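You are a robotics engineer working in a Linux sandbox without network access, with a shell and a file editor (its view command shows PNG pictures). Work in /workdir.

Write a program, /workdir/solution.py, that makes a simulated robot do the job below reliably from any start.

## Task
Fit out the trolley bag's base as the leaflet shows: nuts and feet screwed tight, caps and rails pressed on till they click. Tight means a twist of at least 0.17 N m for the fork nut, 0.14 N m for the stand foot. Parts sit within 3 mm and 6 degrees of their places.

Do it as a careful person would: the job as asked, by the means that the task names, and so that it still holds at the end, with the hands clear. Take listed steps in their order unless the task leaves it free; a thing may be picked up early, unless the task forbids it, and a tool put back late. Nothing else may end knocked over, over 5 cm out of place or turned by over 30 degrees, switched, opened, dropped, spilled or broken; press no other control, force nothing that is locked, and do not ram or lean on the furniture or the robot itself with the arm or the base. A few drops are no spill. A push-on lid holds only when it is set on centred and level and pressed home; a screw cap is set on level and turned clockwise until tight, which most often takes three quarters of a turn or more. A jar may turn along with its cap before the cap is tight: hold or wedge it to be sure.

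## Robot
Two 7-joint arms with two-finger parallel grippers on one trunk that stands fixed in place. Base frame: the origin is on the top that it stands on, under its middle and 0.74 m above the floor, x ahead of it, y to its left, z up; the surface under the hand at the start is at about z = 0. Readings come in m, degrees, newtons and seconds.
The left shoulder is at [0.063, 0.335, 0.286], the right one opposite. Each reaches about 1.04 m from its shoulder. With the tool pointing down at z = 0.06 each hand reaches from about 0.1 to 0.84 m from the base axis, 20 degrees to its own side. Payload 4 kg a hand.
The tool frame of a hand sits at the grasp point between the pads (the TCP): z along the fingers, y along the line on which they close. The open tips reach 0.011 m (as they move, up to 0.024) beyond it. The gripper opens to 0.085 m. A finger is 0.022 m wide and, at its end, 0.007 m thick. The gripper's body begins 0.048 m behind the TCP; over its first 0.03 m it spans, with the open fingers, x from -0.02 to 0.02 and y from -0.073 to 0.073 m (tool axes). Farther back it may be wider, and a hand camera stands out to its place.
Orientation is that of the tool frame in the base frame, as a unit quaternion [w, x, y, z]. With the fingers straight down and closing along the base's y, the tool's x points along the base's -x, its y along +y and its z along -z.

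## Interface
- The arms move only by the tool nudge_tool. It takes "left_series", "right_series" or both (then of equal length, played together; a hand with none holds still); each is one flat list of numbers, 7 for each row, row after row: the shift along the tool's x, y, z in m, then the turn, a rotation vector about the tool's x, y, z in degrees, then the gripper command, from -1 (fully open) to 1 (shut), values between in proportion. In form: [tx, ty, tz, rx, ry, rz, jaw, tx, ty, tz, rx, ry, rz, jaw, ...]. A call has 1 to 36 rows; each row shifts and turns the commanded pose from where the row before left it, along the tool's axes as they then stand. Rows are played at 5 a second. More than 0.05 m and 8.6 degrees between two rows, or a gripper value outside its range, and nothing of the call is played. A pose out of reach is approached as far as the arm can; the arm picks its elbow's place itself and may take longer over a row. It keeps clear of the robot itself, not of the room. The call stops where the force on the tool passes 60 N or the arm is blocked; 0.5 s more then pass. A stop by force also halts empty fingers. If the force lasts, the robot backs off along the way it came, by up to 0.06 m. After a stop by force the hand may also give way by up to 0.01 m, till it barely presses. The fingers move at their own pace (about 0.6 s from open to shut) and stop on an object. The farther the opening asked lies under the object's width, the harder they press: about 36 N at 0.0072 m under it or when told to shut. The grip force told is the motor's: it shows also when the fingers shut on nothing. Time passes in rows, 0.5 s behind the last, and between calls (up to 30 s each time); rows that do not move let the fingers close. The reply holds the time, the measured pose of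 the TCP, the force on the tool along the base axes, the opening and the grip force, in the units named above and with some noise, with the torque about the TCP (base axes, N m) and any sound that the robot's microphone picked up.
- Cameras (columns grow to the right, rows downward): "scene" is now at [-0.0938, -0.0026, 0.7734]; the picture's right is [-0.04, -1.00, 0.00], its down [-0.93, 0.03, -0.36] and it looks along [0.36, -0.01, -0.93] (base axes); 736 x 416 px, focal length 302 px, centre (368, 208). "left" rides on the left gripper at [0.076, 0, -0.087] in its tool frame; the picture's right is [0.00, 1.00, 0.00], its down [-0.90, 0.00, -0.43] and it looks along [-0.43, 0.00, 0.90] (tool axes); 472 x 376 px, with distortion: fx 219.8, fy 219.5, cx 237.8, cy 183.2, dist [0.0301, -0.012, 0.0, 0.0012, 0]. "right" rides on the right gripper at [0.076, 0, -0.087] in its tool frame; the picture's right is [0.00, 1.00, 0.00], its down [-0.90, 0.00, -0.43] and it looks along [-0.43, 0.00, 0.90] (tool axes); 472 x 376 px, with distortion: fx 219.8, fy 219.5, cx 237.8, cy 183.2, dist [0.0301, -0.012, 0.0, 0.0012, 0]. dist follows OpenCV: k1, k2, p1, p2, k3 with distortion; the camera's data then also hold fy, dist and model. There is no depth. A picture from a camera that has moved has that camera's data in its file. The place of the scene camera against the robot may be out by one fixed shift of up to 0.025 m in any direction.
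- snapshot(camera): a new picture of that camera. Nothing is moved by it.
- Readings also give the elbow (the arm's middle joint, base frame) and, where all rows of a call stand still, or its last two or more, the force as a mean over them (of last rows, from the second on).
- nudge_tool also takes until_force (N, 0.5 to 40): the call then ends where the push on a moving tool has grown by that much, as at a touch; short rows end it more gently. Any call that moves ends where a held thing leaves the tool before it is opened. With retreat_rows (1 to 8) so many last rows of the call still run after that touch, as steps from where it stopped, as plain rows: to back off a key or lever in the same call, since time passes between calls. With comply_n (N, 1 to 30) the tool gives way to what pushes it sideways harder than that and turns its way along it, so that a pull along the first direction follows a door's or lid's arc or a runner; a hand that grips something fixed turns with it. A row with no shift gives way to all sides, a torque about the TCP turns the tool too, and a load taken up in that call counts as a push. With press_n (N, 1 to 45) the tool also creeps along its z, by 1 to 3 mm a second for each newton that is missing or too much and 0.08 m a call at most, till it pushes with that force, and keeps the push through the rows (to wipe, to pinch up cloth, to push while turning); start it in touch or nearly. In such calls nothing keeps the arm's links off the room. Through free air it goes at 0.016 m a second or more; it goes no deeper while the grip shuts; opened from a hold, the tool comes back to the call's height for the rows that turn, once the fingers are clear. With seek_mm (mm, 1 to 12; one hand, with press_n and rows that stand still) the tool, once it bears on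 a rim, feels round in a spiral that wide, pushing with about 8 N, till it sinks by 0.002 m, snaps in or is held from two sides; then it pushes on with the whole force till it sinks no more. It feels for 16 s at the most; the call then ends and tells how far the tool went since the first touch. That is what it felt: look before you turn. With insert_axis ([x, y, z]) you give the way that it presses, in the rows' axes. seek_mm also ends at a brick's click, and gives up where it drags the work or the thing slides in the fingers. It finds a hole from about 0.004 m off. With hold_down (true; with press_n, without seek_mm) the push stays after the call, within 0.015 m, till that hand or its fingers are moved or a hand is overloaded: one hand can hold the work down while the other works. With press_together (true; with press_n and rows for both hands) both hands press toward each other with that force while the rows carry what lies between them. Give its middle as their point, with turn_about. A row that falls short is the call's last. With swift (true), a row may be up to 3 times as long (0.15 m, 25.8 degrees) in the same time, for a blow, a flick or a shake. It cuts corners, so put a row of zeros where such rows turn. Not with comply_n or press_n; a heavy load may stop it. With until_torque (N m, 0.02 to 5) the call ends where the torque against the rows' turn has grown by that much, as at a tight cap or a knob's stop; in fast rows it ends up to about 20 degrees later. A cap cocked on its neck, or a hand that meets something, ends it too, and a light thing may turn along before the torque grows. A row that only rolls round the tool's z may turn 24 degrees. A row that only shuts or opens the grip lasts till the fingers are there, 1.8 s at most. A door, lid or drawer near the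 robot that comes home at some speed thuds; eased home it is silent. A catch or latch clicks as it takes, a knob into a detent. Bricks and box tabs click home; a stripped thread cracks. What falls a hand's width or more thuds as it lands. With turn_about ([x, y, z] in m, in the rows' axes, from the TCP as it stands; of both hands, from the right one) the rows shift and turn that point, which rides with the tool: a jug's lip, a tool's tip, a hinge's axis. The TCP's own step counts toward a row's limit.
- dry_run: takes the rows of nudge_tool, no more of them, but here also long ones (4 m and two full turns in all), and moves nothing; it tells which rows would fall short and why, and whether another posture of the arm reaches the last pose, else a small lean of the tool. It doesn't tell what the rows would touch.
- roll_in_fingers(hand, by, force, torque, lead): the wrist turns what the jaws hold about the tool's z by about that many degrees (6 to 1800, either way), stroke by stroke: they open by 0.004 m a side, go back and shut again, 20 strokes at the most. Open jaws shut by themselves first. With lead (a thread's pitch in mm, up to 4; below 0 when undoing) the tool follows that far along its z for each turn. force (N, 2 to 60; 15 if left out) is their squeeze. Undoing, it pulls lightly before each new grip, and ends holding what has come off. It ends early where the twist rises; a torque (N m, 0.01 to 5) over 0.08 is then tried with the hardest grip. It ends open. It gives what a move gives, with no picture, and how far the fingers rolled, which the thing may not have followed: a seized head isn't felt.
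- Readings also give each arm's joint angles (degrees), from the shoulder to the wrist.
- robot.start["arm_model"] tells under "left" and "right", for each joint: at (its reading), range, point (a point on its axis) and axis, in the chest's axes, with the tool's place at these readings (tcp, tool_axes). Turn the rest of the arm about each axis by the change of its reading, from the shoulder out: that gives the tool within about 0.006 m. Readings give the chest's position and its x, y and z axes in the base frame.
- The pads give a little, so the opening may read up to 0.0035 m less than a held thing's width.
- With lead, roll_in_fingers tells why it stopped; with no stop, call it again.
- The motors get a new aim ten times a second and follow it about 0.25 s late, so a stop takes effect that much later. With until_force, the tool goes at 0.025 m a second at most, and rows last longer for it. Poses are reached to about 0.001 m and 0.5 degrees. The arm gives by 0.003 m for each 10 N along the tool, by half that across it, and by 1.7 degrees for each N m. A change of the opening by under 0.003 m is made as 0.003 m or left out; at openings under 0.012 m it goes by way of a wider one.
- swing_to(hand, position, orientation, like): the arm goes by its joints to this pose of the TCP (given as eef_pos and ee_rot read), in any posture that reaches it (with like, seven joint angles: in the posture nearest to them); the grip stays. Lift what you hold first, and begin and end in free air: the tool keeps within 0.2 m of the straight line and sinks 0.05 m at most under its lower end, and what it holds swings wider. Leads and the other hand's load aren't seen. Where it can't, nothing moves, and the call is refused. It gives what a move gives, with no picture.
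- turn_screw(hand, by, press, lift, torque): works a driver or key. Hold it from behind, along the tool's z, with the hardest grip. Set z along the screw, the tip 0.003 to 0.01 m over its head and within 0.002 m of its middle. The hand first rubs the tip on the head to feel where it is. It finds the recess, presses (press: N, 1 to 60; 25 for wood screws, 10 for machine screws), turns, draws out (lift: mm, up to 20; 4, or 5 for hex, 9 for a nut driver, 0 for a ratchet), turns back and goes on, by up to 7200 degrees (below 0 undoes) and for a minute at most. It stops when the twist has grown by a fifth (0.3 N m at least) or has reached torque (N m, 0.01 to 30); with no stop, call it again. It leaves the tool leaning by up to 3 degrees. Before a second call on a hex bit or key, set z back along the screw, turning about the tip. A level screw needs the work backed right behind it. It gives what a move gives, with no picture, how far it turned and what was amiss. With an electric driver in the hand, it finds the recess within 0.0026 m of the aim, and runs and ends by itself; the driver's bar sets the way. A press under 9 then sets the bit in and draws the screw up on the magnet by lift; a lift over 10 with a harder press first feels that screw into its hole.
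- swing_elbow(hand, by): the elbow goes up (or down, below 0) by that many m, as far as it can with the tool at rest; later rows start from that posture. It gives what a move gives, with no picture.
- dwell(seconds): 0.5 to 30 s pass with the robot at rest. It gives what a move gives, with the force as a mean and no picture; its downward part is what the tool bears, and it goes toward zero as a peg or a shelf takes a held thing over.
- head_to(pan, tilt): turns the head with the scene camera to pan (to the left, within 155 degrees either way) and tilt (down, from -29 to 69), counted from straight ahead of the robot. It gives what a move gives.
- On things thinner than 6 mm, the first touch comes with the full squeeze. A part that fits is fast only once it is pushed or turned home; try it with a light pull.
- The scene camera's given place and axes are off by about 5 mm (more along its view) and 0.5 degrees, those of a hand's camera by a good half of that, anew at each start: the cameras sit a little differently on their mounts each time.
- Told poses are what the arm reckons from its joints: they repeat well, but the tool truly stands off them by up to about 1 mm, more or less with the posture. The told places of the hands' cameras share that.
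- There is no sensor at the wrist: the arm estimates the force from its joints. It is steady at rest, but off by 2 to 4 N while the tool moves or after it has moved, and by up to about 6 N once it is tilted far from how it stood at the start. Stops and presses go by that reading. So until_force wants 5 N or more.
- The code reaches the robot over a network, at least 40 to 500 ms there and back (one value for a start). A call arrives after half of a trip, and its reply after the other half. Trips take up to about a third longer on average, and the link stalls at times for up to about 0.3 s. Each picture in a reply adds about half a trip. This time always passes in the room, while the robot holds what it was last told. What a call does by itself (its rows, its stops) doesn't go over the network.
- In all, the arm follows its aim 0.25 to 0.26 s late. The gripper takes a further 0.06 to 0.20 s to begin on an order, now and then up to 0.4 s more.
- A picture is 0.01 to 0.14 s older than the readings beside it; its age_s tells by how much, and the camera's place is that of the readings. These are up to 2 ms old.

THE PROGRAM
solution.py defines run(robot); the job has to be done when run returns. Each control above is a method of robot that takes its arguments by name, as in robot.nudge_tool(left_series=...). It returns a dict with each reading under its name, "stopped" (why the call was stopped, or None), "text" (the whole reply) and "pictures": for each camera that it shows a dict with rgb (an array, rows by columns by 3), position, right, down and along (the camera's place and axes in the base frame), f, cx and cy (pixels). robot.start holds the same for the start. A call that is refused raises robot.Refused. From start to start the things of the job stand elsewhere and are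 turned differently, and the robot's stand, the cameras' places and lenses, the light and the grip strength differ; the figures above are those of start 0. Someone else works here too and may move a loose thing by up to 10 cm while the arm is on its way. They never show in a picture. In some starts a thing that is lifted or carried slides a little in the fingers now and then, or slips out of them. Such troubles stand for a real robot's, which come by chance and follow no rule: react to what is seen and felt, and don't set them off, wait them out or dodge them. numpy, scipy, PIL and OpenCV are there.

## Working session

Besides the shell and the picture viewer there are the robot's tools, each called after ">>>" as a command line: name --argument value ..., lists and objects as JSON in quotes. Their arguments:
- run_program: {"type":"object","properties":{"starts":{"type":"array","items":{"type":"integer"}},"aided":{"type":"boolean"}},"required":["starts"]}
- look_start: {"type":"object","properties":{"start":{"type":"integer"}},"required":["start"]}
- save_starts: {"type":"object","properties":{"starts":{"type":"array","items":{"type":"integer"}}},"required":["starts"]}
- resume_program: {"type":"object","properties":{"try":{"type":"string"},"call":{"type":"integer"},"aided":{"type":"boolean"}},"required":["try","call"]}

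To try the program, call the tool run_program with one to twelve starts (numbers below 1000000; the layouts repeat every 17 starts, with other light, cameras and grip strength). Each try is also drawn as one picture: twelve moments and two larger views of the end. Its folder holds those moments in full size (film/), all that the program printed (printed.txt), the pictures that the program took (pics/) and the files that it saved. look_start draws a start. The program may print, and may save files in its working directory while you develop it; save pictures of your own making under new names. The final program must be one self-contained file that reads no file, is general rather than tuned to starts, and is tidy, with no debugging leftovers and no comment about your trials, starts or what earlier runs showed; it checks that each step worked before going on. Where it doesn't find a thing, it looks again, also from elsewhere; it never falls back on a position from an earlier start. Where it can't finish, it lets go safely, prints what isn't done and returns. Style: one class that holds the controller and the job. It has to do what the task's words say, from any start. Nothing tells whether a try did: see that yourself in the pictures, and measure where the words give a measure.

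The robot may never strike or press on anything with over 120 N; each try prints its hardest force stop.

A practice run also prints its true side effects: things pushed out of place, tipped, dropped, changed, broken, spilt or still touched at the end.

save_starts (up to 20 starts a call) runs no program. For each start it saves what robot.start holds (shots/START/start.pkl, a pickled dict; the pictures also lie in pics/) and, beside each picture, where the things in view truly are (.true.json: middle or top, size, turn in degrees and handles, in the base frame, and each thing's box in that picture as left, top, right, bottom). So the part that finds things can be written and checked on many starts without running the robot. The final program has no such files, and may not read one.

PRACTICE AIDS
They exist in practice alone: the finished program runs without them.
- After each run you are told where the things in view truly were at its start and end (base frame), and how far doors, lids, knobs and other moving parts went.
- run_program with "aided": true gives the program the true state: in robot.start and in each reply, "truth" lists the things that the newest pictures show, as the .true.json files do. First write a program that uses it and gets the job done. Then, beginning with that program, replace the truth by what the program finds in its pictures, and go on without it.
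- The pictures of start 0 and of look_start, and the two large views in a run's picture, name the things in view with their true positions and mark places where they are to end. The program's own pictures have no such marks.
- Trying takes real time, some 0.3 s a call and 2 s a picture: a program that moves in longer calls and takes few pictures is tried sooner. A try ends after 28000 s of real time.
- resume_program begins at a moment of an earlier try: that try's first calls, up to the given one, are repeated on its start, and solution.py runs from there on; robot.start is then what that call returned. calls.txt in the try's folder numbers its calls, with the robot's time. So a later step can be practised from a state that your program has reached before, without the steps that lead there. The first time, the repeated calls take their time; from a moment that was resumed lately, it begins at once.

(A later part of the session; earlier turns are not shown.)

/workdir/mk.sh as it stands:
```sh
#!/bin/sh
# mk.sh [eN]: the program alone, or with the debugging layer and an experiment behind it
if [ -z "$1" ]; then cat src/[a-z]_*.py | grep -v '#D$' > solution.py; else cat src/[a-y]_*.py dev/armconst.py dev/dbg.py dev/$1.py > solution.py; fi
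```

```bash
cd /workdir && sed -n 1790,2160p solution.py
```

```text
        self.failures.append(plan.pick.tool)
        self.lift(hand)
        self.grip(hand, wide if self.hand_has_room(near, wide, self.obstacles(), 0.005) else plan.pick.opening)
        views = [self.overlook(hand, near, plan.pick.joints)]
        self.study(views)
        plan = plan if plan.part in self.parts else self.plan(slot, plan)
        if not plan:
            return None
        near = plan.pick.tool @ shift(z=-APPROACH)
        if not self.hand_has_room(near, self.jaws[hand], self.obstacles(), MM):
            return None
        self.descend(hand, near)
        self.study(views + [self.look(hand)], closely=True)
        plan = self.plan(slot, plan)
        if not plan:
            return None
        self.slide(hand, plan.pick.tool @ shift(z=-APPROACH), opening=plan.pick.opening)
        if self.reach_in(hand, plan.pick.tool):
            missed = (inverse(self.aims[hand]) @ plan.pick.tool)[:3, 3] * (1, 0, 1)
            self.grip(hand, 0)
            if -0.0045 < self.width(hand) - plan.grasp.width < 0.003:
                self.parts.remove(plan.part)
                in_hand = pose_of(missed) @ inverse(plan.grasp.pose)
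                self.held = Bag(kind=slot.kind, hand=hand, width=plan.grasp.width, in_hand=in_hand)
                self.lift(hand)
                self.failures.pop()
                return plan
        plan.part.grain = np.inf
        self.let_go(hand, plan.pick.opening)
        return None

    def shove(self, push):
        """Pushes a part along the bench with the nearly shut fingers."""
        hand, near, middle = push.hand, push.tool @ shift(z=-APPROACH), middle_of(push.part)
        self.failures.append(push.tool)
        self.lift(hand)
        self.grip(hand, push.opening)
        self.study([self.overlook(hand, near, push.joints)])
        if push.part not in self.parts or np.linalg.norm(middle_of(push.part) - middle) > 0.005:
            return
        self.descend(hand, near)
        if self.reach_in(hand, push.tool, 0.004):
            self.feel(hand, moved(self.aims[hand], push.way * (SHOVE + 0.008)))
            self.slide(hand, moved(self.aims[hand], -push.way * 0.005))
        self.let_go(hand, push.opening)
        self.forget(push.part.kind)
        self.lift(hand)
        self.grip(hand, OPEN)
        self.study([self.look(hand)])

    def reach_in(self, hand, tool, within=0.0015):
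        """Feels its way to the pose; returns whether it got there."""
        return any(self.feel(hand, tool) < within for _ in range(2))

    def let_go(self, hand, opening):
        """Opens the fingers and draws the hand back along them."""
        self.held = None
        self.grip(hand, opening)
        self.slide(hand, self.aims[hand] @ shift(z=-APPROACH), 0.015)

    def grasp_held(self):
        return Bag(pose=inverse(self.held.in_hand), width=self.held.width)

    def set_down(self, rests):
        """Sets the held part down in a free place, on the first of the rests that allows it."""
        held, hand = self.held, self.held.hand
        self.lift(hand)
        for _ in range(3):
            for rest in rests:
                if stage := self.staging(held.kind, hand, self.grasp_held(), rest, start=self.joints(hand)):
                    break
            else:
                break
            self.failures.append(stage.tool)
            self.travel(hand, self.raised(hand, stage.tool), stage.joints)
            planned = held.in_hand
            self.sight_held(self.look(hand))
            distance, angle = apart(planned, held.in_hand)
            if distance < 4 * MM and angle < 8:
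                self.descend(hand, moved(stage.tool, Z * 0.04))
                self.reach_in(hand, moved(stage.tool, -Z * 0.002), 0.004)
                return self.leave(rest, stage.opening)
        raise Stuck(f"there is no room to set down the {held.kind.name}")

    def leave(self, rest, opening):
        """Lets go of the held part where it is."""
        held = self.held
        pose = settled(held.kind, rest, self.tool(held.hand) @ held.in_hand, self.pan)
        self.parts.append(Bag(kind=held.kind, pose=pose, rest=rest, cradle=None, share=1, grain=np.inf, visited=False,
                              laid=pose[:3, 2]))
        self.suspect(pose[:3, 3])
        self.let_go(held.hand, opening)

    # ------------------------------------------------------------ fitting

    def aim(self, slot, views):
        """The tool's pose that puts the held part into the slot, as these views show the slot."""
        held, pan = self.held, self.sight_pan(slot, views)
        tools = (levelled(pan) if slot.way[2] == 0 else pan) @ slot.pose @ held.kind.twins @ inverse(held.in_hand)
        tool = min(tools, key=lambda tool: apart(tool, self.tool(held.hand))[1])
        if (apart(tool, self.tool(held.hand))[1] > 15
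                or not self.hand_has_room(tool, held.width, self.obstacles(), -1.5 * MM)):
            raise Stuck(f"the {held.kind.name} lies askew between the fingers")
        return tool

    def gauge(self, tool):
        """Touches the held part down on the pan, with the tool turned so, to learn how it lies between the fingers."""
        held, hand = self.held, self.held.hand
        load = carry(held.in_hand, held.kind.skin)
        for place in sorted(carry(self.pan, GAUGE_PLACES), key=lambda place: np.linalg.norm(place - tool[:3, 3])):
            probe = pose_of(place - Z * (load @ tool[2, :3]).min(), tool[:3, :3])
            if (self.has_room(carry(probe, self.outline(hand)), self.things() + [(STUDS, self.pan)], 0.004)
                    and self.posture(hand, probe, held.width, self.joints(hand), 60)):
                break
        else:
            return
        self.descend(hand, moved(probe, Z * 0.01))
        if self.feel(hand, moved(probe, -Z * 0.005), 0.002) > MM:
            self.note_touchdown()
            self.sight_held(self.look(hand), grounded=True)
            self.note_touchdown()
        self.lift(hand)

    def note_touchdown(self):
        """Notes that the held part's lowest point is on the pan."""
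        held, tool = self.held, self.tool(self.held.hand)
        pose = tool @ held.in_hand
        held.in_hand = inverse(tool) @ moved(pose, Z * (PAN_TOP - carry(pose, held.kind.shape.corners)[:, 2].min()))

    def line_up(self, slot, views):
        """Brings the held part before the slot and looks at both; returns the tool's pose for the part's place."""
        hand, level = self.held.hand, slot.way[2] == 0
        if level:
            self.lift(hand)
            self.gauge(self.aim(slot, views))
        if level or len(views) == 1:
            self.descend(hand, moved(self.before(slot, self.aim(slot, views)), -self.way(slot) * 0.003))
        views[1:] = [self.look(hand)]
        if not level:
            self.sight_held(views[1], flips=LOOKALIKES.get(slot.kind, ()))
        return self.aim(slot, views)

    def mount(self, slot):
        """Brings the held part into the slot, trying round about where it doesn't go in at once, and makes it fast."""
        hand = self.held.hand
        place = self.placing(slot, hand, self.grasp_held(), self.joints(hand), lean_limit=3)
        if not place:
            raise Stuck(f"the {slot.kind.name} can't be brought to its place as it is held")
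        self.failures.append(place.tool)
        views = [self.overlook(hand, self.before(slot, place.tool), place.joints)]
        if not self.sight_held(views[0], flips=LOOKALIKES.get(slot.kind, ())):
            raise Stuck(f"the {slot.kind.name} isn't made out between the fingers")
        spiral = SPIRAL * STRIDES.get(slot.kind, (0.8, 0.8))
        for offsets in spiral[:, None] if slot.kind is AXLE_CAP else (spiral[:4], spiral):
            aim = self.line_up(slot, views)
            for offset in offsets:
                goal = moved(aim, offset @ [np.cross(aim[:3, 1], self.way(slot)), aim[:3, 1]])
                self.slide(hand, self.before(slot, goal), 0.01)
                if self.drive_home(slot, hand, goal, views):
                    self.failures.pop()
                    return self.finish(slot, hand, place.opening)
                self.slide(hand, self.before(slot, goal), 0.01)
            if slot.kind is AXLE_CAP:
                self.push_pin_back(slot, hand, aim)
        raise Stuck(f"the {slot.kind.name} doesn't go into its place")

    def drive_home(self, slot, hand, goal, views):
        """Pushes the held part in along its way; returns whether it has caught on."""
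        clicks = self.clicks
        short = self.feel(hand, moved(goal, self.way(slot) * 0.002), 0.003) - 0.002
        if short > slot.caught:
            return False
        if slot.kind is NUT and self.held and short < 0.004:
            self.held.in_hand = turned_over(NUT, self.held.in_hand, 180)
            raise Stuck("the fork nut is upside down and finds no thread")
        if slot.kind in (RAIL, HANDLE_CAP):
            for force in (13, 19, 27):
                if self.clicks == clicks:
                    self.press(hand, force)
            return self.clicks > clicks
        if slot.kind is AXLE_CAP:
            pin = slot.hosts[0]
            pushed_out = self.standoff(pin, self.sight_pan(pin, views), [self.look(hand)])
            pin.done = pushed_out is not None and pushed_out < 0.0058
            return pin.done
        return True

    def push_pin_back(self, slot, hand, goal):
        """Pushes the axle pin, which the held cap has driven out, home again with the cap's back."""
        outside = moved(goal, self.way(slot) * 0.098)
        if not (self.has_room(carry(outside, self.outline(hand)), self.obstacles(), 0.004)
                and self.posture(hand, outside, self.held.width, self.joints(hand), 60)):
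            raise Stuck("the axle cap has driven the pin out")
        self.lift(hand)
        self.descend(hand, outside)
        self.feel(hand, moved(goal, self.way(slot) * 0.065), 0.004)
        self.slide(hand, outside)
        slot.hosts[0].done = True

    def screw(self, slot, hand):
        """Turns the part till it is tight; returns whether it got so. A leaning hand only starts the thread."""
        self.held = None
        for angle in [1080] * 5 if lean_of(self.aims[hand]) < 2.5 else [270]:
            reply = self.call("roll_in_fingers", hand=hand, by=angle, force=15, torque=TIGHT[slot.kind], lead=1.0)
            self.aims[hand] = self.tool(hand)
            if reply["stopped"]:
                return "twist" in reply["stopped"]
        return False

    def come_to(self, slot, accesses):
        """Takes the best access to a mounted part as far as a close look; returns it, the pan's pose and the views."""
        accesses = [access for access in accesses if access]
        if not accesses:
            raise Stuck(f"no hand gets at the {slot.kind.name}")
        access = min(accesses, key=lambda access: access.cost + 3 * (other_hand(access.hand) not in self.parked))
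        hand, on_pan = access.hand, inverse(self.pan) @ access.tool
        self.failures.append(access.tool)
        self.lift(hand)
        self.grip(hand, access.opening)
        views = [self.overlook(hand, access.tool @ shift(z=-APPROACH), access.joints)]
        self.descend(hand, self.sight_pan(slot, views) @ on_pan @ shift(z=-APPROACH))
        views.append(self.look(hand))
        pan = self.sight_pan(slot, views)
        access.tool = pan @ on_pan
        return access, pan, views

    def squeeze(self, slot):
        """Snaps the axle cap on by pinching it against the pin's head; the opening tells whether it is on."""
        axle = self.pan @ shift(0.062, slot.side * 0.106, 0.035)
        options = [(abs(pitch) / 8, axle @ pointing_down(yaw, pitch) @ shift(z=-0.01))
                   for yaw in (0, 180) for pitch in (0, 20, -20)]
        access, _, _ = self.come_to(slot, [self.access(hand, options, 0.078, self.obstacles(), start=self.joints(hand))
                                           for hand in HANDS])
        hand, clicks = access.hand, self.clicks
        self.slide(hand, access.tool @ shift(z=-APPROACH))
        if self.reach_in(hand, access.tool):
            for opening in (0.072, 0.061, 0.055):
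                if self.clicks == clicks:
                    self.grip(hand, opening)
        span = self.width(hand)
        slot.done = self.clicks > clicks or abs(span - 0.0688) < 0.001
        self.let_go(hand, OPEN)
        if span < 0.066:
            self.miss(slot, [self.look(hand)])

    def finish(self, slot, hand, opening):
        """Makes the part fast where it needs more than a push, lets go and sees that it sits in its place."""
        slot.filled = True
        fast = slot.kind not in TIGHT or self.screw(slot, hand)
        slot.idle_runs += not fast
        self.let_go(hand, opening)
        if slot.kind is AXLE_CAP:
            self.squeeze(slot)
        else:
            self.confirm(slot, hand, fast)

    def confirm(self, slot, hand, fast):
        """Looks whether the part sits in its slot."""
        views = [self.look(hand)]
        gap = self.standoff(slot, self.sight_pan(slot, views), views)
        slot.done = fast and gap is not None and gap < 0.004
        if gap is None:
            self.miss(slot, views)

    def miss(self, slot, views):
        """Notes that the slot's part isn't in it after all, and looks for it."""
        slot.filled = slot.done = False
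        self.suspect(carry(self.pan, slot.pose[:3, 3]))
        self.study(views)

    def pull_off(self, slot, hand, in_hand):
        """Tries the gripped part with a light pull, and keeps it in the hand if it comes."""
        slot.idle_runs = 0
        if self.feel(hand, self.before(slot, self.aims[hand])) < 0.003:
            slot.filled = False
            self.held = Bag(kind=slot.kind, hand=hand, width=self.width(hand), in_hand=in_hand)
            raise Stuck(f"the {slot.kind.name} finds no thread")

    def refit(self, slot):
        """Takes hold of a part that is in its slot but not fast, and drives it home, or pulls it off if it spins."""
        if slot.kind is AXLE_CAP:
            return self.squeeze(slot)
        grasps = [grasp for grasp in slot.kind.grasps if grasp.cost == 0]
        access, pan, views = self.come_to(slot, [self.placing(slot, hand, grasp, self.joints(hand))
                                                 for hand in HANDS for grasp in grasps])
        hand, gap = access.hand, self.standoff(slot, pan, views)
        if gap is None:
            return self.miss(slot, views)
        tool = moved(access.tool, -self.way(slot) * gap)
        self.slide(hand, tool @ shift(z=-APPROACH))
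        if self.reach_in(hand, tool):
            self.grip(hand, 0)
            if slot.idle_runs > 1 and self.width(hand) > 0.01:
                self.pull_off(slot, hand, inverse(access.tool) @ pan @ slot.pose)
            if self.drive_home(slot, hand, access.tool, views) or gap < MM:
                return self.finish(slot, hand, access.opening)
        self.let_go(hand, access.opening)

    # ------------------------------------------------------------ the job

    def attempt(self, slot):
        """Takes the next step towards getting this slot done."""
        if slot.filled:
            return self.refit(slot)
        self.search(slot.kind, 5 * (slot.tries % 4 == 0))
        plan = self.plan(slot)
        if not plan:
            known = [part for part in self.parts if part.kind is slot.kind]
            if slot.tries > 1 and (push := next(filter(None, map(self.plan_shove, known)), None)):
                return self.shove(push)
            self.forget(slot.kind)
            raise Stuck(f"no {slot.kind.name} can be taken" if known else f"no {slot.kind.name} is to be found")
        plan = self.take(slot, plan)
        if plan and plan.rest is None:
            self.mount(slot)
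        elif plan:
            self.set_down([plan.rest])

    def make_safe(self):
        """Sets down what is held and draws the hands back from the work."""
        with contextlib.suppress(Stuck):
            if self.held:
                self.set_down(self.held.kind.rests)
        with contextlib.suppress(Stuck):
            if held := self.held:
                tool = self.tool(held.hand)
                self.feel(held.hand, moved(tool, -Z * carry(tool, self.outline(held.hand))[:, 2].min()))
                self.leave(held.kind.rests[0], min(OPEN, held.width + 0.012))
        for hand in HANDS:
            with contextlib.suppress(Stuck):
                if not self.held and self.tool(hand)[2, 3] < TRAVEL_HEIGHT:
                    self.let_go(hand, min(OPEN, self.width(hand) + 0.008))

    def next_slot(self):
        return next((slot for slot in self.slots
                     if not slot.done and slot.tries < MAX_TRIES and all(host.done for host in slot.hosts)), None)

    def run(self):
        troubles = {}
        try:
            self.survey()
            while slot := self.next_slot():
                if self.bumps >= MAX_BUMPS:
                    raise Stuck("the arms keep meeting something that the cameras don't show")
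                slot.tries += 1
                try:
                    self.attempt(slot)
                except (Stuck, ValueError, cv2.error) as trouble:
                    troubles[slot] = trouble
                    self.make_safe()
        except Stuck as trouble:
            print("Stopped:", trouble)
        for hand in HANDS:
            with contextlib.suppress(Stuck):
                self.park(hand)
        for slot in self.slots:
            if not slot.done:
                side = "" if slot.kind.count == 1 else " on the left" if slot.side > 0 else " on the right"
                print(f"Not done: the {slot.kind.name}{side}; {troubles.get(slot, 'it is not fast in its place')}.")
        if all(slot.done for slot in self.slots):
            print("All parts are fitted.")


def run(robot):
    Fitter(robot).run()
```

```bash
cd /workdir && tail -c 200 src/f_*.py | cat -A | tail -3; head -3 src/g_*.py; printf '\n\n' >> $(ls src/f_*.py); ./mk.sh; grep -n -B3 '^ *# -----' solution.py | grep -v '^[0-9]*-$' | cut -c1-100 | head -70; python3 -m py_compile solution.py && echo ok; awk 'length>120' solution.py | wc -l; md5sum solution.py; cp solution.py final_025.py
```

```text
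ide in (1, -1)]$
    widths = (footprint @ unit(np.cross(np.cross(rest, ways), rest)).T).max(0)$
    return max(0, math.degrees(math.atan2(widths[0], height)) - 7), math.hypot(widths[1:].min(), height)$
# ---------------------------------------------------------------- the controller and the job

OPEN = 0.085
31-        self.__dict__.update(values)
34:# ---------------------------------------------------------------- poses
--
115-    return np.degrees(np.arccos(np.clip(-tools[..., 2, 2], -1, 1)))
118:# ---------------------------------------------------------------- shapes, as unions of convex p
--
225-    return np.linalg.norm(points - a - share[:, None] * (b - a), axis=1)
228:# ---------------------------------------------------------------- cameras and model fitting
--
373-               share=agreed / max(weights.sum(), 1e-9))
376:# ---------------------------------------------------------------- the arms
--
452-               body=skin(links + palm + fittings, 12))
455:# ---------------------------------------------------------------- the kit, in mm
--
606-    return make_shape(FITTED_PAN.pieces + pieces, spacing=3) if pan else make_shape(pieces)
609:# ---------------------------------------------------------------- telling parts from the bench
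--
978-    return max(0, math.degrees(math.atan2(widths[0], height)) - 7), math.hypot(widths[1:].min(),
981:# ---------------------------------------------------------------- the controller and the job
--
1029-        self.clicks = self.bumps = 0
1030-        self.failures = []
1032:    # ------------------------------------------------------------ talking to the robot
--
1107-    def grip(self, hand, opening):
1108-        return self.play(hand, [[0] * 6 + [opening]])
1110:    # ------------------------------------------------------------ what is in the way
--
1186-        load = [carry(self.held.in_hand, self.held.kind.skin)] if self.held and self.held.hand 
1187-        return np.vstack([model.body, model.fingers[::4], *load])
1189:    # ------------------------------------------------------------ getting about
--
1280-            self.parked.add(hand)
1281-            self.resting[hand] = self.links(hand, self.joints(hand))
1283:    # ------------------------------------------------------------ taking pictures
--
1349-        if not self.is_at(hand, pose, 0.01):
1350-            raise Stuck(f"the {hand} hand doesn't get down to its work")
1352:    # ------------------------------------------------------------ finding the pan
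--
1487-            held.in_hand = best.pose
1488-        return best.share > 0.27
1490:    # ------------------------------------------------------------ finding the parts
--
1609-            if view:
1610-                self.study([view], closely=True)
1612:    # ------------------------------------------------------------ planning grasps
--
1784-            best.part, best.way = part, next(way for _, tool, way in options if tool is best.to
1785-        return best
1787:    # ------------------------------------------------------------ taking and setting down
--
1882-        self.suspect(pose[:3, 3])
1883-        self.let_go(held.hand, opening)
1885:    # ------------------------------------------------------------ fitting
--
2087-                return self.finish(slot, hand, access.opening)
2088-        self.let_go(hand, access.opening)
2090:    # ------------------------------------------------------------ the job
ok
0
8584d2010059bc55b963dd0a522a1770  solution.py
```

>>> run_program --starts '[104,106,113,115,117,102,103,105,107,108,109,110]' --aided false

```text
start 104: the program ran to its end; ended at 1457 s after 528 calls; force stops 0; side effects: none; picture: runs/025_start104/film.png
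truly, at the start (base frame, m): grab handle middle [0.368, -0.464, 0.026], turned 99.0 degrees; wheel fork middle [0.437, 0.155, 0.033], turned -90.0 degrees; trolley wheel middle [0.455, 0.085, 0.037], turned 18.0 degrees; axle pin middle [0.32, 0.208, 0.027], turned -180.0 degrees; wheel fork middle [0.467, -0.35, 0.033], turned 93.0 degrees; trolley wheel middle [0.455, -0.245, 0.037], turned 18.0 degrees; axle pin middle [0.32, -0.368, 0.027], turned 0.0 degrees; fork nut middle [0.057, 0.094, 0.008], turned -14.0 degrees; axle cap middle [0.267, 0.23, 0.026], turned 180.0 degrees; skid rail middle [0.395, 0.289, 0.018], turned -98.0 degrees; stand foot middle [0.295, 0.364, 0.016], turned 171.0 degrees; handle cap middle [0.119, 0.184, 0.007], turned 82.0 degrees; fork nut middle [0.217, -0.417, 0.017], turned 113.0 degrees; axle cap middle [0.267, -0.39, 0.026], turned 0.0 degrees; skid rail middle [0.398, 0.227, 0.018], turned 97.0 degrees; stand foot middle [0.233, -0.321, 0.04], turned 66.0 degrees
truly, at the end (base frame, m): grab handle middle [0.224, -0.08, 0.054], turned -90.0 degrees; wheel fork middle [0.329, -0.188, 0.061], turned -90.0 degrees; trolley wheel middle [0.352, 0.027, 0.072], turned 0.0 degrees; wheel fork middle [0.329, 0.028, 0.061], turned -90.0 degrees; trolley wheel middle [0.351, -0.189, 0.072], turned 0.0 degrees; axle pin middle [0.351, -0.19, 0.072], turned 0.0 degrees; fork nut middle [0.296, -0.188, 0.051], turned -34.0 degrees; axle cap middle [0.352, 0.0, 0.072], turned 180.0 degrees; skid rail middle [0.323, -0.122, 0.046], turned -90.0 degrees; stand foot middle [0.224, -0.188, 0.068], turned 57.0 degrees; handle cap middle [0.224, -0.032, 0.05], turned -4.0 degrees; fork nut middle [0.296, 0.028, 0.051], turned 120.0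 degrees; axle cap middle [0.351, -0.161, 0.072], turned 2.0 degrees; skid rail middle [0.323, -0.038, 0.046], turned 90.0 degrees; stand foot middle [0.224, 0.028, 0.068], turned -1.0 degrees; handle cap middle [0.224, -0.128, 0.05], turned -18.0 degrees
All parts are fitted.

start 106: the program ran to its end; ended at 1741 s after 689 calls; force stops 0; side effects: none; picture: runs/025_start106/film.png
truly, at the start (base frame, m): grab handle middle [0.324, -0.228, 0.023], turned 19.0 degrees; wheel fork middle [0.357, 0.437, 0.033], turned 83.0 degrees; trolley wheel middle [0.405, 0.335, 0.037], turned -48.0 degrees; axle pin middle [0.27, 0.458, 0.027], turned -180.0 degrees; wheel fork middle [0.436, -0.134, 0.033], turned 0.0 degrees; trolley wheel middle [0.405, 0.005, 0.037], turned -48.0 degrees; axle pin middle [0.27, -0.118, 0.027], turned 0.0 degrees; fork nut middle [0.013, 0.405, 0.008], turned 176.0 degrees; skid rail middle [0.444, 0.536, 0.018], turned 176.0 degrees; fork nut middle [0.006, -0.12, 0.008], turned -143.0 degrees; axle cap middle [0.217, -0.14, 0.026], turned 0.0 degrees; skid rail middle [0.385, 0.547, 0.018], turned -16.0 degrees; stand foot middle [0.208, -0.089, 0.04], turned 95.0 degrees; handle cap middle [0.055, -0.139, 0.007], turned -97.0 degrees; trolley leaflet middle [0.57, 0.133, 0.133], turned -90.0 degrees; trolley pan middle [0.24, 0.17, 0.034], turned -90.0 degrees
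truly, at the end (base frame, m): grab handle middle [0.174, 0.17, 0.054], turned 90.0 degrees; wheel fork middle [0.279, 0.063, 0.061], turned -90.0 degrees; trolley wheel middle [0.302, 0.279, 0.072], turned 0.0 degrees; axle pin middle [0.302, 0.061, 0.072], turned 180.0 degrees; wheel fork middle [0.28, 0.278, 0.061], turned -90.0 degrees; trolley wheel middle [0.302, 0.063, 0.072], turned 180.0 degrees; fork nut middle [0.246, 0.062, 0.051], turned 25.0 degrees; axle cap middle [0.302, 0.09, 0.072], turned 180.0 degrees; skid rail middle [0.273, 0.128, 0.046], turned 90.0 degrees; stand foot middle [0.174, 0.062, 0.068], turned 40.0 degrees; handle cap middle [0.174, 0.218, 0.05], turned -158.0 degrees; fork nut middle [0.246, 0.278, 0.051], turned -121.0 degrees; axle cap middle [0.302, 0.251, 0.072], turned -180.0 degrees; skid rail middle [0.273, 0.212, 0.046], turned -90.0 degrees; stand foot middle [0.174, 0.278, 0.068], turned 162.0 degrees; handle cap middle [0.174, 0.122, 0.05], turned 175.0 degrees
All parts are fitted.

start 113: the program ran to its end; ended at 1884 s after 674 calls; force stops 0; side effects: none; picture: runs/025_start113/film.png
truly, at the start (base frame, m): grab handle middle [0.437, -0.24, 0.026], turned -146.0 degrees; wheel fork middle [0.33, 0.469, 0.03], turned 165.0 degrees; trolley wheel middle [0.405, 0.235, 0.037], turned -93.0 degrees; axle pin middle [0.27, 0.358, 0.027], turned -180.0 degrees; wheel fork middle [0.317, -0.321, 0.031], turned -75.0 degrees; trolley wheel middle [0.405, -0.095, 0.037], turned -93.0 degrees; axle pin middle [0.271, -0.217, 0.027], turned 0.0 degrees; axle cap middle [0.217, 0.38, 0.026], turned 180.0 degrees; skid rail middle [0.435, 0.448, 0.018], turned -122.0 degrees; stand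 foot middle [-0.001, 0.425, 0.031], turned -12.0 degrees; handle cap middle [0.222, 0.234, 0.016], turned -133.0 degrees; fork nut middle [0.162, -0.384, 0.008], turned 26.0 degrees; axle cap middle [0.217, -0.24, 0.026], turned 0.0 degrees; skid rail middle [0.454, 0.369, 0.018], turned 109.0 degrees; stand foot middle [0.02, -0.127, 0.031], turned -178.0 degrees; handle cap middle [0.177, -0.283, 0.016], turned 25.0 degrees
truly, at the end (base frame, m): grab handle middle [0.175, 0.071, 0.054], turned -90.0 degrees; wheel fork middle [0.279, -0.038, 0.061], turned -90.0 degrees; trolley wheel middle [0.302, -0.039, 0.072], turned 179.0 degrees; axle pin middle [0.302, -0.04, 0.072], turned 179.0 degrees; wheel fork middle [0.279, 0.178, 0.061], turned -90.0 degrees; trolley wheel middle [0.302, 0.178, 0.072], turned 180.0 degrees; fork nut middle [0.247, 0.178, 0.051], turned 58.0 degrees; axle cap middle [0.302, -0.011, 0.072], turned -1.0 degrees; skid rail middle [0.274, 0.112, 0.046], turned 90.0 degrees; stand foot middle [0.174, -0.038, 0.068], turned -150.0 degrees; handle cap middle [0.174, 0.022, 0.05], turned 120.0 degrees; fork nut middle [0.246, -0.038, 0.051], turned 76.0 degrees; axle cap middle [0.302, 0.15, 0.072], turned -180.0 degrees; skid rail middle [0.273, 0.028, 0.046], turned 90.0 degrees; stand foot middle [0.175, 0.178, 0.068], turned -122.0 degrees; handle cap middle [0.175, 0.118, 0.05], turned -61.0 degrees
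All parts are fitted.

start 115: the program ran to its end; ended at 1811 s after 615 calls; force stops 0; side effects: none; picture: runs/025_start115/film.png
truly, at the start (base frame, m): grab handle middle [0.412, -0.335, 0.026], turned 23.0 degrees; wheel fork middle [0.404, 0.165, 0.033], turned -98.0 degrees; trolley wheel middle [0.455, 0.085, 0.037], turned 5.0 degrees; axle pin middle [0.32, 0.208, 0.027], turned -180.0 degrees; wheel fork middle [0.407, -0.482, 0.03], turned -44.0 degrees; trolley wheel middle [0.455, -0.245, 0.037], turned 5.0 degrees; axle pin middle [0.321, -0.367, 0.027], turned 0.0 degrees; fork nut middle [0.238, 0.152, 0.017], turned 88.0 degrees; axle cap middle [0.267, 0.23, 0.026], turned 180.0 degrees; skid rail middle [0.342, 0.325, 0.009], turned -82.0 degrees; stand foot middle [0.084, 0.082, 0.031], turned 105.0 degrees; handle cap middle [0.217, 0.285, 0.016], turned -10.0 degrees; fork nut middle [0.225, -0.407, 0.017], turned 26.0 degrees; axle cap middle [0.267, -0.39, 0.026], turned 0.0 degrees; skid rail middle [0.44, 0.215, 0.018], turned -90.0 degrees; stand foot middle [0.271, -0.287, 0.04], turned 153.0 degrees
truly, at the end (base frame, m): grab handle middle [0.224, -0.081, 0.054], turned 90.0 degrees; wheel fork middle [0.329, 0.027, 0.061], turned -90.0 degrees; trolley wheel middle [0.352, 0.028, 0.072], turned 180.0 degrees; axle pin middle [0.352, 0.029, 0.072], turned 180.0 degrees; wheel fork middle [0.33, -0.188, 0.061], turned -90.0 degrees; trolley wheel middle [0.352, -0.188, 0.072], turned -180.0 degrees; axle pin middle [0.352, -0.19, 0.072], turned 0.0 degrees; fork nut middle [0.296, 0.028, 0.051], turned 68.0 degrees; axle cap middle [0.352, -0.001, 0.072], turned 180.0 degrees; skid rail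 middle [0.323, -0.123, 0.046], turned -90.0 degrees; stand foot middle [0.224, -0.188, 0.068], turned 90.0 degrees; handle cap middle [0.224, -0.032, 0.05], turned -14.0 degrees; fork nut middle [0.296, -0.188, 0.051], turned 48.0 degrees; axle cap middle [0.352, -0.16, 0.072], turned -180.0 degrees; skid rail middle [0.323, -0.039, 0.046], turned -90.0 degrees; stand foot middle [0.224, 0.028, 0.068], turned 97.0 degrees
All parts are fitted.

start 117: the program ran to its end; ended at 1590 s after 529 calls; force stops 0; side effects: none; picture: runs/025_start117/film.png
truly, at the start (base frame, m): grab handle middle [0.405, -0.276, 0.026], turned 176.0 degrees; wheel fork middle [0.387, 0.305, 0.033], turned -90.0 degrees; trolley wheel middle [0.405, 0.235, 0.037], turned 3.0 degrees; axle pin middle [0.27, 0.358, 0.027], turned -180.0 degrees; wheel fork middle [0.352, -0.211, 0.033], turned -86.0 degrees; trolley wheel middle [0.405, -0.095, 0.037], turned 3.0 degrees; axle pin middle [0.271, -0.217, 0.027], turned 0.0 degrees; fork nut middle [0.08, 0.237, 0.008], turned -49.0 degrees; axle cap middle [0.217, 0.38, 0.026], turned 180.0 degrees; skid rail middle [0.305, 0.453, 0.017], turned -157.0 degrees; stand foot middle [0.175, 0.302, 0.04], turned 91.0 degrees; fork nut middle [0.133, -0.2, 0.017], turned 107.0 degrees; axle cap middle [0.217, -0.24, 0.026], turned 0.0 degrees; skid rail middle [0.402, 0.404, 0.018], turned -134.0 degrees; stand foot middle [0.215, -0.182, 0.04], turned 2.0 degrees; handle cap middle [0.009, -0.22, 0.007], turned 33.0 degrees
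truly, at the end (base frame, m): grab handle middle [0.175, 0.071, 0.054], turned -90.0 degrees; wheel fork middle [0.28, -0.037, 0.061], turned -90.0 degrees; trolley wheel middle [0.303, 0.179, 0.072], turned -179.0 degrees; axle pin middle [0.302, -0.039, 0.072], turned 180.0 degrees; wheel fork middle [0.28, 0.179, 0.061], turned -90.0 degrees; trolley wheel middle [0.302, -0.037, 0.072], turned 180.0 degrees; fork nut middle [0.247, -0.037, 0.051], turned -89.0 degrees; axle cap middle [0.303, -0.01, 0.072], turned 180.0 degrees; skid rail middle [0.274, 0.029, 0.046], turned 90.0 degrees; stand foot middle [0.175, 0.179, 0.068], turned 124.0 degrees; handle cap middle [0.175, 0.023, 0.05], turned 19.0 degrees; fork nut middle [0.247, 0.179, 0.051], turned 146.0 degrees; axle cap middle [0.303, 0.151, 0.072], turned -180.0 degrees; skid rail middle [0.274, 0.113, 0.046], turned -90.0 degrees; stand foot middle [0.175, -0.037, 0.068], turned -6.0 degrees; handle cap middle [0.175, 0.119, 0.05], turned 64.0 degrees
All parts are fitted.

start 102: the program ran to its end; ended at 1634 s after 541 calls; force stops 0; side effects: none; picture: runs/025_start102/film.png
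truly, at the start (base frame, m): grab handle middle [0.442, -0.302, 0.026], turned 163.0 degrees; wheel fork middle [0.461, 0.282, 0.033], turned 100.0 degrees; trolley wheel middle [0.455, 0.085, 0.037], turned -29.0 degrees; axle pin middle [0.32, 0.208, 0.027], turned -180.0 degrees; wheel fork middle [0.341, -0.495, 0.024], turned -87.0 degrees; trolley wheel middle [0.455, -0.245, 0.037], turned -29.0 degrees; axle pin middle [0.321, -0.367, 0.027], turned 0.0 degrees; fork nut middle [0.061, 0.093, 0.008], turned 124.0 degrees; axle cap middle [0.267, 0.23, 0.026], turned 180.0 degrees; skid rail middle [0.392, 0.21, 0.018], turned 79.0 degrees; stand foot middle [0.06, 0.215, 0.031], turned -76.0 degrees; handle cap middle [0.187, 0.1, 0.016], turned 127.0 degrees; axle cap middle [0.267, -0.39, 0.026], turned 0.0 degrees; skid rail middle [0.349, 0.311, 0.016], turned -23.0 degrees; stand foot middle [0.235, -0.288, 0.04], turned -95.0 degrees; handle cap middle [0.227, -0.356, 0.016], turned -14.0 degrees
truly, at the end (base frame, m): grab handle middle [0.224, -0.08, 0.054], turned -90.0 degrees; wheel fork middle [0.328, -0.188, 0.061], turned -90.0 degrees; trolley wheel middle [0.351, 0.027, 0.072], turned 0.0 degrees; axle pin middle [0.351, -0.19, 0.072], turned 0.0 degrees; wheel fork middle [0.329, 0.028, 0.061], turned -90.0 degrees; trolley wheel middle [0.351, -0.187, 0.072], turned 180.0 degrees; fork nut middle [0.295, -0.188, 0.051], turned 104.0 degrees; axle cap middle [0.351, 0.0, 0.072], turned 180.0 degrees; skid rail middle [0.322, -0.038, 0.046], turned 90.0 degrees; stand foot middle [0.223, -0.188, 0.068], turned -107.0 degrees; handle cap middle [0.224, -0.032, 0.05], turned 123.0 degrees; fork nut middle [0.296, 0.028, 0.051], turned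 48.0 degrees; axle cap middle [0.351, -0.16, 0.072], turned 180.0 degrees; skid rail middle [0.322, -0.122, 0.046], turned -90.0 degrees; stand foot middle [0.224, 0.028, 0.068], turned -151.0 degrees; handle cap middle [0.223, -0.128, 0.05], turned 55.0 degrees
All parts are fitted.

start 103: the program ran to its end; ended at 2094 s after 870 calls; force stops 0; side effects: none; picture: runs/025_start103/film.png
truly, at the start (base frame, m): grab handle middle [0.385, -0.428, 0.026], turned -84.0 degrees; wheel fork middle [0.437, 0.155, 0.033], turned -90.0 degrees; trolley wheel middle [0.455, 0.085, 0.037], turned 8.0 degrees; axle pin middle [0.32, 0.208, 0.027], turned -180.0 degrees; wheel fork middle [0.471, -0.446, 0.033], turned 89.0 degrees; trolley wheel middle [0.455, -0.245, 0.037], turned 7.0 degrees; axle pin middle [0.32, -0.368, 0.027], turned 0.0 degrees; fork nut middle [0.127, 0.207, 0.008], turned 142.0 degrees; axle cap middle [0.267, 0.23, 0.026], turned 180.0 degrees; skid rail middle [0.374, 0.308, 0.016], turned 123.0 degrees; stand foot middle [0.241, 0.093, 0.04], turned 6.0 degrees; handle cap middle [0.279, 0.147, 0.016], turned 79.0 degrees; fork nut middle [0.224, -0.417, 0.017], turned -34.0 degrees; axle cap middle [0.267, -0.39, 0.026], turned 0.0 degrees; skid rail middle [0.361, 0.194, 0.018], turned 175.0 degrees; stand foot middle [0.071, -0.208, 0.031], turned -136.0 degrees
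truly, at the end (base frame, m): grab handle middle [0.225, -0.081, 0.054], turned -90.0 degrees; wheel fork middle [0.33, 0.027, 0.061], turned -90.0 degrees; trolley wheel middle [0.353, 0.026, 0.072], turned 0.0 degrees; axle pin middle [0.352, -0.191, 0.072], turned 0.0 degrees; wheel fork middle [0.329, -0.189, 0.061], turned -90.0 degrees; trolley wheel middle [0.352, -0.189, 0.072], turned 0.0 degrees; axle pin middle [0.353, 0.028, 0.072], turned 180.0 degrees; fork nut middle [0.296, 0.027, 0.051], turned 119.0 degrees; axle cap middle [0.352, -0.001, 0.072], turned 180.0 degrees; skid rail middle [0.323, -0.123, 0.046], turned 90.0 degrees; stand foot middle [0.224, 0.027, 0.068], turned 19.0 degrees; handle cap middle [0.224, -0.033, 0.05], turned 73.0 degrees; fork nut middle [0.296, -0.189, 0.051], turned -19.0 degrees; axle cap middle [0.352, -0.161, 0.072], turned 180.0 degrees; skid rail middle [0.323, -0.039, 0.046], turned 90.0 degrees; stand foot middle [0.224, -0.189, 0.068], turned -118.0 degrees
All parts are fitted.

start 105: the program ran to its end; ended at 1613 s after 558 calls; force stops 0; side effects: none; picture: runs/025_start105/film.png
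truly, at the start (base frame, m): grab handle middle [0.367, -0.009, 0.026], turned -94.0 degrees; wheel fork middle [0.463, 0.484, 0.033], turned -24.0 degrees; trolley wheel middle [0.455, 0.385, 0.037], turned -17.0 degrees; axle pin middle [0.32, 0.508, 0.027], turned -180.0 degrees; wheel fork middle [0.345, -0.241, 0.024], turned 100.0 degrees; trolley wheel middle [0.455, 0.055, 0.037], turned -17.0 degrees; axle pin middle [0.32, -0.067, 0.027], turned 0.0 degrees; fork nut middle [0.244, 0.469, 0.017], turned -54.0 degrees; axle cap middle [0.267, 0.53, 0.026], turned 180.0 degrees; skid rail middle [0.415, 0.599, 0.018], turned 144.0 degrees; fork nut middle [0.131, -0.143, 0.008], turned 21.0 degrees; axle cap middle [0.267, -0.09, 0.026], turned 0.0 degrees; skid rail middle [0.521, 0.606, 0.009], turned -162.0 degrees; stand foot middle [0.184, 0.037, 0.04], turned 47.0 degrees; handle cap middle [0.192, -0.049, 0.016], turned -36.0 degrees; trolley pan middle [0.29, 0.22, 0.034], turned -90.0 degrees
truly, at the end (base frame, m): grab handle middle [0.224, 0.221, 0.054], turned -90.0 degrees; wheel fork middle [0.329, 0.329, 0.061], turned -90.0 degrees; trolley wheel middle [0.352, 0.328, 0.072], turned 0.0 degrees; axle pin middle [0.351, 0.111, 0.072], turned 0.0 degrees; wheel fork middle [0.328, 0.113, 0.061], turned -90.0 degrees; trolley wheel middle [0.351, 0.114, 0.072], turned 0.0 degrees; fork nut middle [0.296, 0.113, 0.051], turned -73.0 degrees; axle cap middle [0.351, 0.141, 0.072], turned 0.0 degrees; skid rail middle [0.323, 0.262, 0.046], turned 90.0 degrees; stand foot middle [0.224, 0.113, 0.068], turned -93.0 degrees; handle cap middle [0.224, 0.173, 0.05], turned 80.0 degrees; fork nut middle [0.296, 0.329, 0.051], turned 77.0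 degrees; axle cap middle [0.352, 0.301, 0.072], turned 180.0 degrees; skid rail middle [0.323, 0.178, 0.046], turned 90.0 degrees; stand foot middle [0.224, 0.329, 0.068], turned 2.0 degrees; handle cap middle [0.224, 0.269, 0.05], turned -74.0 degrees
All parts are fitted.

start 107: the program ran to its end; ended at 1507 s after 526 calls; force stops 0; side effects: none; picture: runs/025_start107/film.png
truly, at the start (base frame, m): grab handle middle [0.287, -0.386, 0.023], turned -41.0 degrees; wheel fork middle [0.492, 0.301, 0.033], turned -23.0 degrees; trolley wheel middle [0.455, 0.185, 0.037], turned -86.0 degrees; axle pin middle [0.32, 0.308, 0.027], turned -180.0 degrees; wheel fork middle [0.469, -0.306, 0.033], turned -28.0 degrees; trolley wheel middle [0.455, -0.145, 0.037], turned -86.0 degrees; axle pin middle [0.321, -0.267, 0.027], turned 0.0 degrees; fork nut middle [0.166, 0.402, 0.012], turned 104.0 degrees; axle cap middle [0.267, 0.33, 0.026], turned 180.0 degrees; skid rail middle [0.512, 0.389, 0.016], turned 108.0 degrees; stand foot middle [0.137, 0.233, 0.031], turned 18.0 degrees; handle cap middle [0.292, 0.203, 0.016], turned 89.0 degrees; fork nut middle [0.102, -0.25, 0.008], turned -90.0 degrees; axle cap middle [0.267, -0.29, 0.026], turned 0.0 degrees; skid rail middle [0.375, 0.35, 0.018], turned -158.0 degrees; stand foot middle [0.123, -0.106, 0.031], turned -24.0 degrees
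truly, at the end (base frame, m): grab handle middle [0.224, 0.02, 0.054], turned 90.0 degrees; wheel fork middle [0.33, -0.088, 0.061], turned -90.0 degrees; trolley wheel middle [0.352, -0.088, 0.072], turned 0.0 degrees; wheel fork middle [0.329, 0.128, 0.061], turned -90.0 degrees; trolley wheel middle [0.351, 0.128, 0.072], turned 0.0 degrees; fork nut middle [0.296, -0.088, 0.051], turned 135.0 degrees; axle cap middle [0.353, -0.061, 0.072], turned 0.0 degrees; skid rail middle [0.323, -0.022, 0.046], turned 90.0 degrees; stand foot middle [0.224, 0.128, 0.068], turned 25.0 degrees; handle cap middle [0.224, 0.068, 0.05], turned 79.0 degrees; fork nut middle [0.296, 0.128, 0.051], turned -123.0 degrees; axle cap middle [0.351, 0.101, 0.072], turned 0.0 degrees; skid rail middle [0.323, 0.062, 0.046], turned 90.0 degrees; stand foot middle [0.224, -0.088, 0.068], turned -6.0 degrees; handle cap middle [0.224, -0.028, 0.05], turned -126.0 degrees; lining middle [0.129, -0.706, 0.015], its own corners [[0.091, -0.736, 0.001], [0.041, -0.669, 0.001], [0.092, -0.667, 0.028], [0.211, -0.781, 0.001]], 31% lying open
All parts are fitted.

start 108: the program ran to its end; ended at 1515 s after 535 calls; force stops 0; side effects: none; picture: runs/025_start108/film.png
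truly, at the start (base frame, m): grab handle middle [0.437, -0.332, 0.026], turned 171.0 degrees; wheel fork middle [0.438, 0.261, 0.033], turned -74.0 degrees; trolley wheel middle [0.455, 0.185, 0.037], turned -126.0 degrees; axle pin middle [0.32, 0.308, 0.027], turned -180.0 degrees; wheel fork middle [0.45, -0.228, 0.033], turned -141.0 degrees; trolley wheel middle [0.455, -0.145, 0.037], turned -126.0 degrees; axle pin middle [0.321, -0.267, 0.027], turned 0.0 degrees; fork nut middle [0.283, 0.391, 0.017], turned -105.0 degrees; axle cap middle [0.267, 0.33, 0.026], turned 180.0 degrees; skid rail middle [0.481, 0.381, 0.018], turned -52.0 degrees; stand foot middle [0.075, 0.185, 0.031], turned -85.0 degrees; handle cap middle [0.204, 0.292, 0.016], turned 2.0 degrees; fork nut middle [0.16, -0.289, 0.012], turned 87.0 degrees; axle cap middle [0.267, -0.29, 0.026], turned 0.0 degrees; skid rail middle [0.44, 0.315, 0.018], turned -90.0 degrees; stand foot middle [0.124, -0.1, 0.031], turned -172.0 degrees
truly, at the end (base frame, m): grab handle middle [0.224, 0.019, 0.054], turned -90.0 degrees; wheel fork middle [0.328, -0.088, 0.061], turned -90.0 degrees; trolley wheel middle [0.351, -0.088, 0.072], turned -180.0 degrees; wheel fork middle [0.328, 0.127, 0.061], turned -90.0 degrees; trolley wheel middle [0.351, 0.126, 0.072], turned 180.0 degrees; axle pin middle [0.351, -0.09, 0.072], turned 0.0 degrees; fork nut middle [0.295, 0.128, 0.051], turned -144.0 degrees; axle cap middle [0.351, -0.06, 0.072], turned -180.0 degrees; skid rail middle [0.322, 0.062, 0.046], turned -90.0 degrees; stand foot middle [0.223, -0.088, 0.068], turned -160.0 degrees; handle cap middle [0.223, 0.068, 0.05], turned 15.0 degrees; fork nut middle [0.295, -0.088, 0.051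], turned 135.0 degrees; axle cap middle [0.351, 0.099, 0.072], turned -180.0 degrees; skid rail middle [0.322, -0.022, 0.046], turned -90.0 degrees; stand foot middle [0.223, 0.128, 0.068], turned -97.0 degrees; handle cap middle [0.223, -0.028, 0.05], turned 101.0 degrees
All parts are fitted.

start 109: the program ran to its end; ended at 1667 s after 532 calls; force stops 0; side effects: none; picture: runs/025_start109/film.png
truly, at the start (base frame, m): grab handle middle [0.432, -0.244, 0.026], turned -19.0 degrees; wheel fork middle [0.437, 0.255, 0.033], turned -90.0 degrees; trolley wheel middle [0.455, 0.185, 0.037], turned -38.0 degrees; axle pin middle [0.32, 0.308, 0.027], turned -180.0 degrees; wheel fork middle [0.315, -0.437, 0.024], turned 72.0 degrees; trolley wheel middle [0.455, -0.145, 0.037], turned -38.0 degrees; axle pin middle [0.32, -0.268, 0.027], turned 0.0 degrees; fork nut middle [0.225, 0.357, 0.017], turned -96.0 degrees; axle cap middle [0.267, 0.33, 0.026], turned 180.0 degrees; skid rail middle [0.393, 0.397, 0.018], turned 5.0 degrees; stand foot middle [0.051, 0.197, 0.031], turned 36.0 degrees; handle cap middle [0.185, 0.316, 0.016], turned -166.0 degrees; fork nut middle [0.185, -0.431, 0.008], turned 24.0 degrees; axle cap middle [0.267, -0.29, 0.026], turned 0.0 degrees; skid rail middle [0.309, 0.403, 0.017], turned 162.0 degrees; stand foot middle [0.114, -0.125, 0.031], turned 143.0 degrees
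truly, at the end (base frame, m): grab handle middle [0.224, 0.019, 0.054], turned -90.0 degrees; wheel fork middle [0.33, -0.089, 0.061], turned -90.0 degrees; trolley wheel middle [0.353, 0.127, 0.072], turned 180.0 degrees; axle pin middle [0.353, -0.09, 0.072], turned 0.0 degrees; wheel fork middle [0.33, 0.128, 0.061], turned -90.0 degrees; trolley wheel middle [0.353, -0.088, 0.072], turned 0.0 degrees; fork nut middle [0.297, -0.089, 0.051], turned -134.0 degrees; axle cap middle [0.353, -0.061, 0.072], turned 0.0 degrees; skid rail middle [0.323, 0.061, 0.046], turned -90.0 degrees; stand foot middle [0.224, 0.127, 0.068], turned 41.0 degrees; handle cap middle [0.224, 0.067, 0.05], turned 116.0 degrees; fork nut middle [0.296, 0.127, 0.051], turned 31.0 degrees; axle cap middle [0.353, 0.1, 0.072], turned 0.0 degrees; skid rail middle [0.324, -0.023, 0.046], turned 90.0 degrees; stand foot middle [0.225, -0.089, 0.068], turned 162.0 degrees; handle cap middle [0.225, -0.029, 0.05], turned 162.0 degrees
All parts are fitted.

start 110: the program ran to its end; ended at 1719 s after 649 calls; force stops 0; side effects: none; picture: runs/025_start110/film.png
truly, at the start (base frame, m): grab handle middle [0.377, -0.271, 0.025], turned 97.0 degrees; wheel fork middle [0.437, 0.355, 0.033], turned -90.0 degrees; trolley wheel middle [0.455, 0.285, 0.037], turned -61.0 degrees; axle pin middle [0.32, 0.408, 0.027], turned -180.0 degrees; wheel fork middle [0.458, -0.118, 0.033], turned -90.0 degrees; trolley wheel middle [0.455, -0.045, 0.037], turned -62.0 degrees; axle pin middle [0.32, -0.168, 0.027], turned 0.0 degrees; fork nut middle [0.151, 0.299, 0.008], turned 98.0 degrees; axle cap middle [0.267, 0.43, 0.026], turned 180.0 degrees; skid rail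 middle [0.395, 0.487, 0.018], turned 133.0 degrees; stand foot middle [0.132, 0.373, 0.016], turned -90.0 degrees; fork nut middle [0.134, -0.212, 0.008], turned 150.0 degrees; axle cap middle [0.267, -0.19, 0.026], turned 0.0 degrees; skid rail middle [0.44, 0.415, 0.018], turned -90.0 degrees; stand foot middle [0.252, -0.075, 0.04], turned 130.0 degrees; handle cap middle [0.033, -0.209, 0.007], turned 109.0 degrees
truly, at the end (base frame, m): grab handle middle [0.223, 0.12, 0.054], turned -90.0 degrees; wheel fork middle [0.328, 0.012, 0.061], turned -90.0 degrees; trolley wheel middle [0.35, 0.013, 0.072], turned 180.0 degrees; axle pin middle [0.35, 0.011, 0.072], turned 0.0 degrees; wheel fork middle [0.328, 0.228, 0.061], turned -90.0 degrees; trolley wheel middle [0.351, 0.228, 0.072], turned -179.0 degrees; fork nut middle [0.295, 0.012, 0.051], turned 46.0 degrees; axle cap middle [0.35, 0.04, 0.072], turned -180.0 degrees; skid rail middle [0.322, 0.162, 0.046], turned 90.0 degrees; stand foot middle [0.223, 0.012, 0.068], turned 58.0 degrees; handle cap middle [0.223, 0.072, 0.05], turned 173.0 degrees; fork nut middle [0.295, 0.228, 0.051], turned 172.0 degrees; axle cap middle [0.351, 0.2, 0.072], turned -180.0 degrees; skid rail middle [0.322, 0.078, 0.046], turned -90.0 degrees; stand foot middle [0.223, 0.228, 0.068], turned -164.0 degrees; handle cap middle [0.223, 0.168, 0.05], turned -161.0 degrees
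All parts are fitted.
```

```bash
cd /workdir && ls runs/025_start107 runs/025_start107/film && cat runs/025_start107/printed.txt && python3 -c "
from PIL import Image
print(Image.open('runs/025_start107/film.png').size)"; head -5 runs/025_start107/calls.txt | cut -c1-300
```

```text
runs/025_start107:
calls.txt
film
film.png
pics
printed.txt
solution.py

runs/025_start107/film:
00_0s.png
01_23s.png
02_54s.png
03_110s.png
04_166s.png
05_209s.png
06_315s.png
07_469s.png
08_691s.png
09_945s.png
10_1240s.png
11_1507s.png
All parts are fitted.
(1280, 1000)
1 11.2 s swing_to
2 22.9 s swing_to
3 23.0 s snapshot
4 23.2 s snapshot
5 29.2 s swing_to
```

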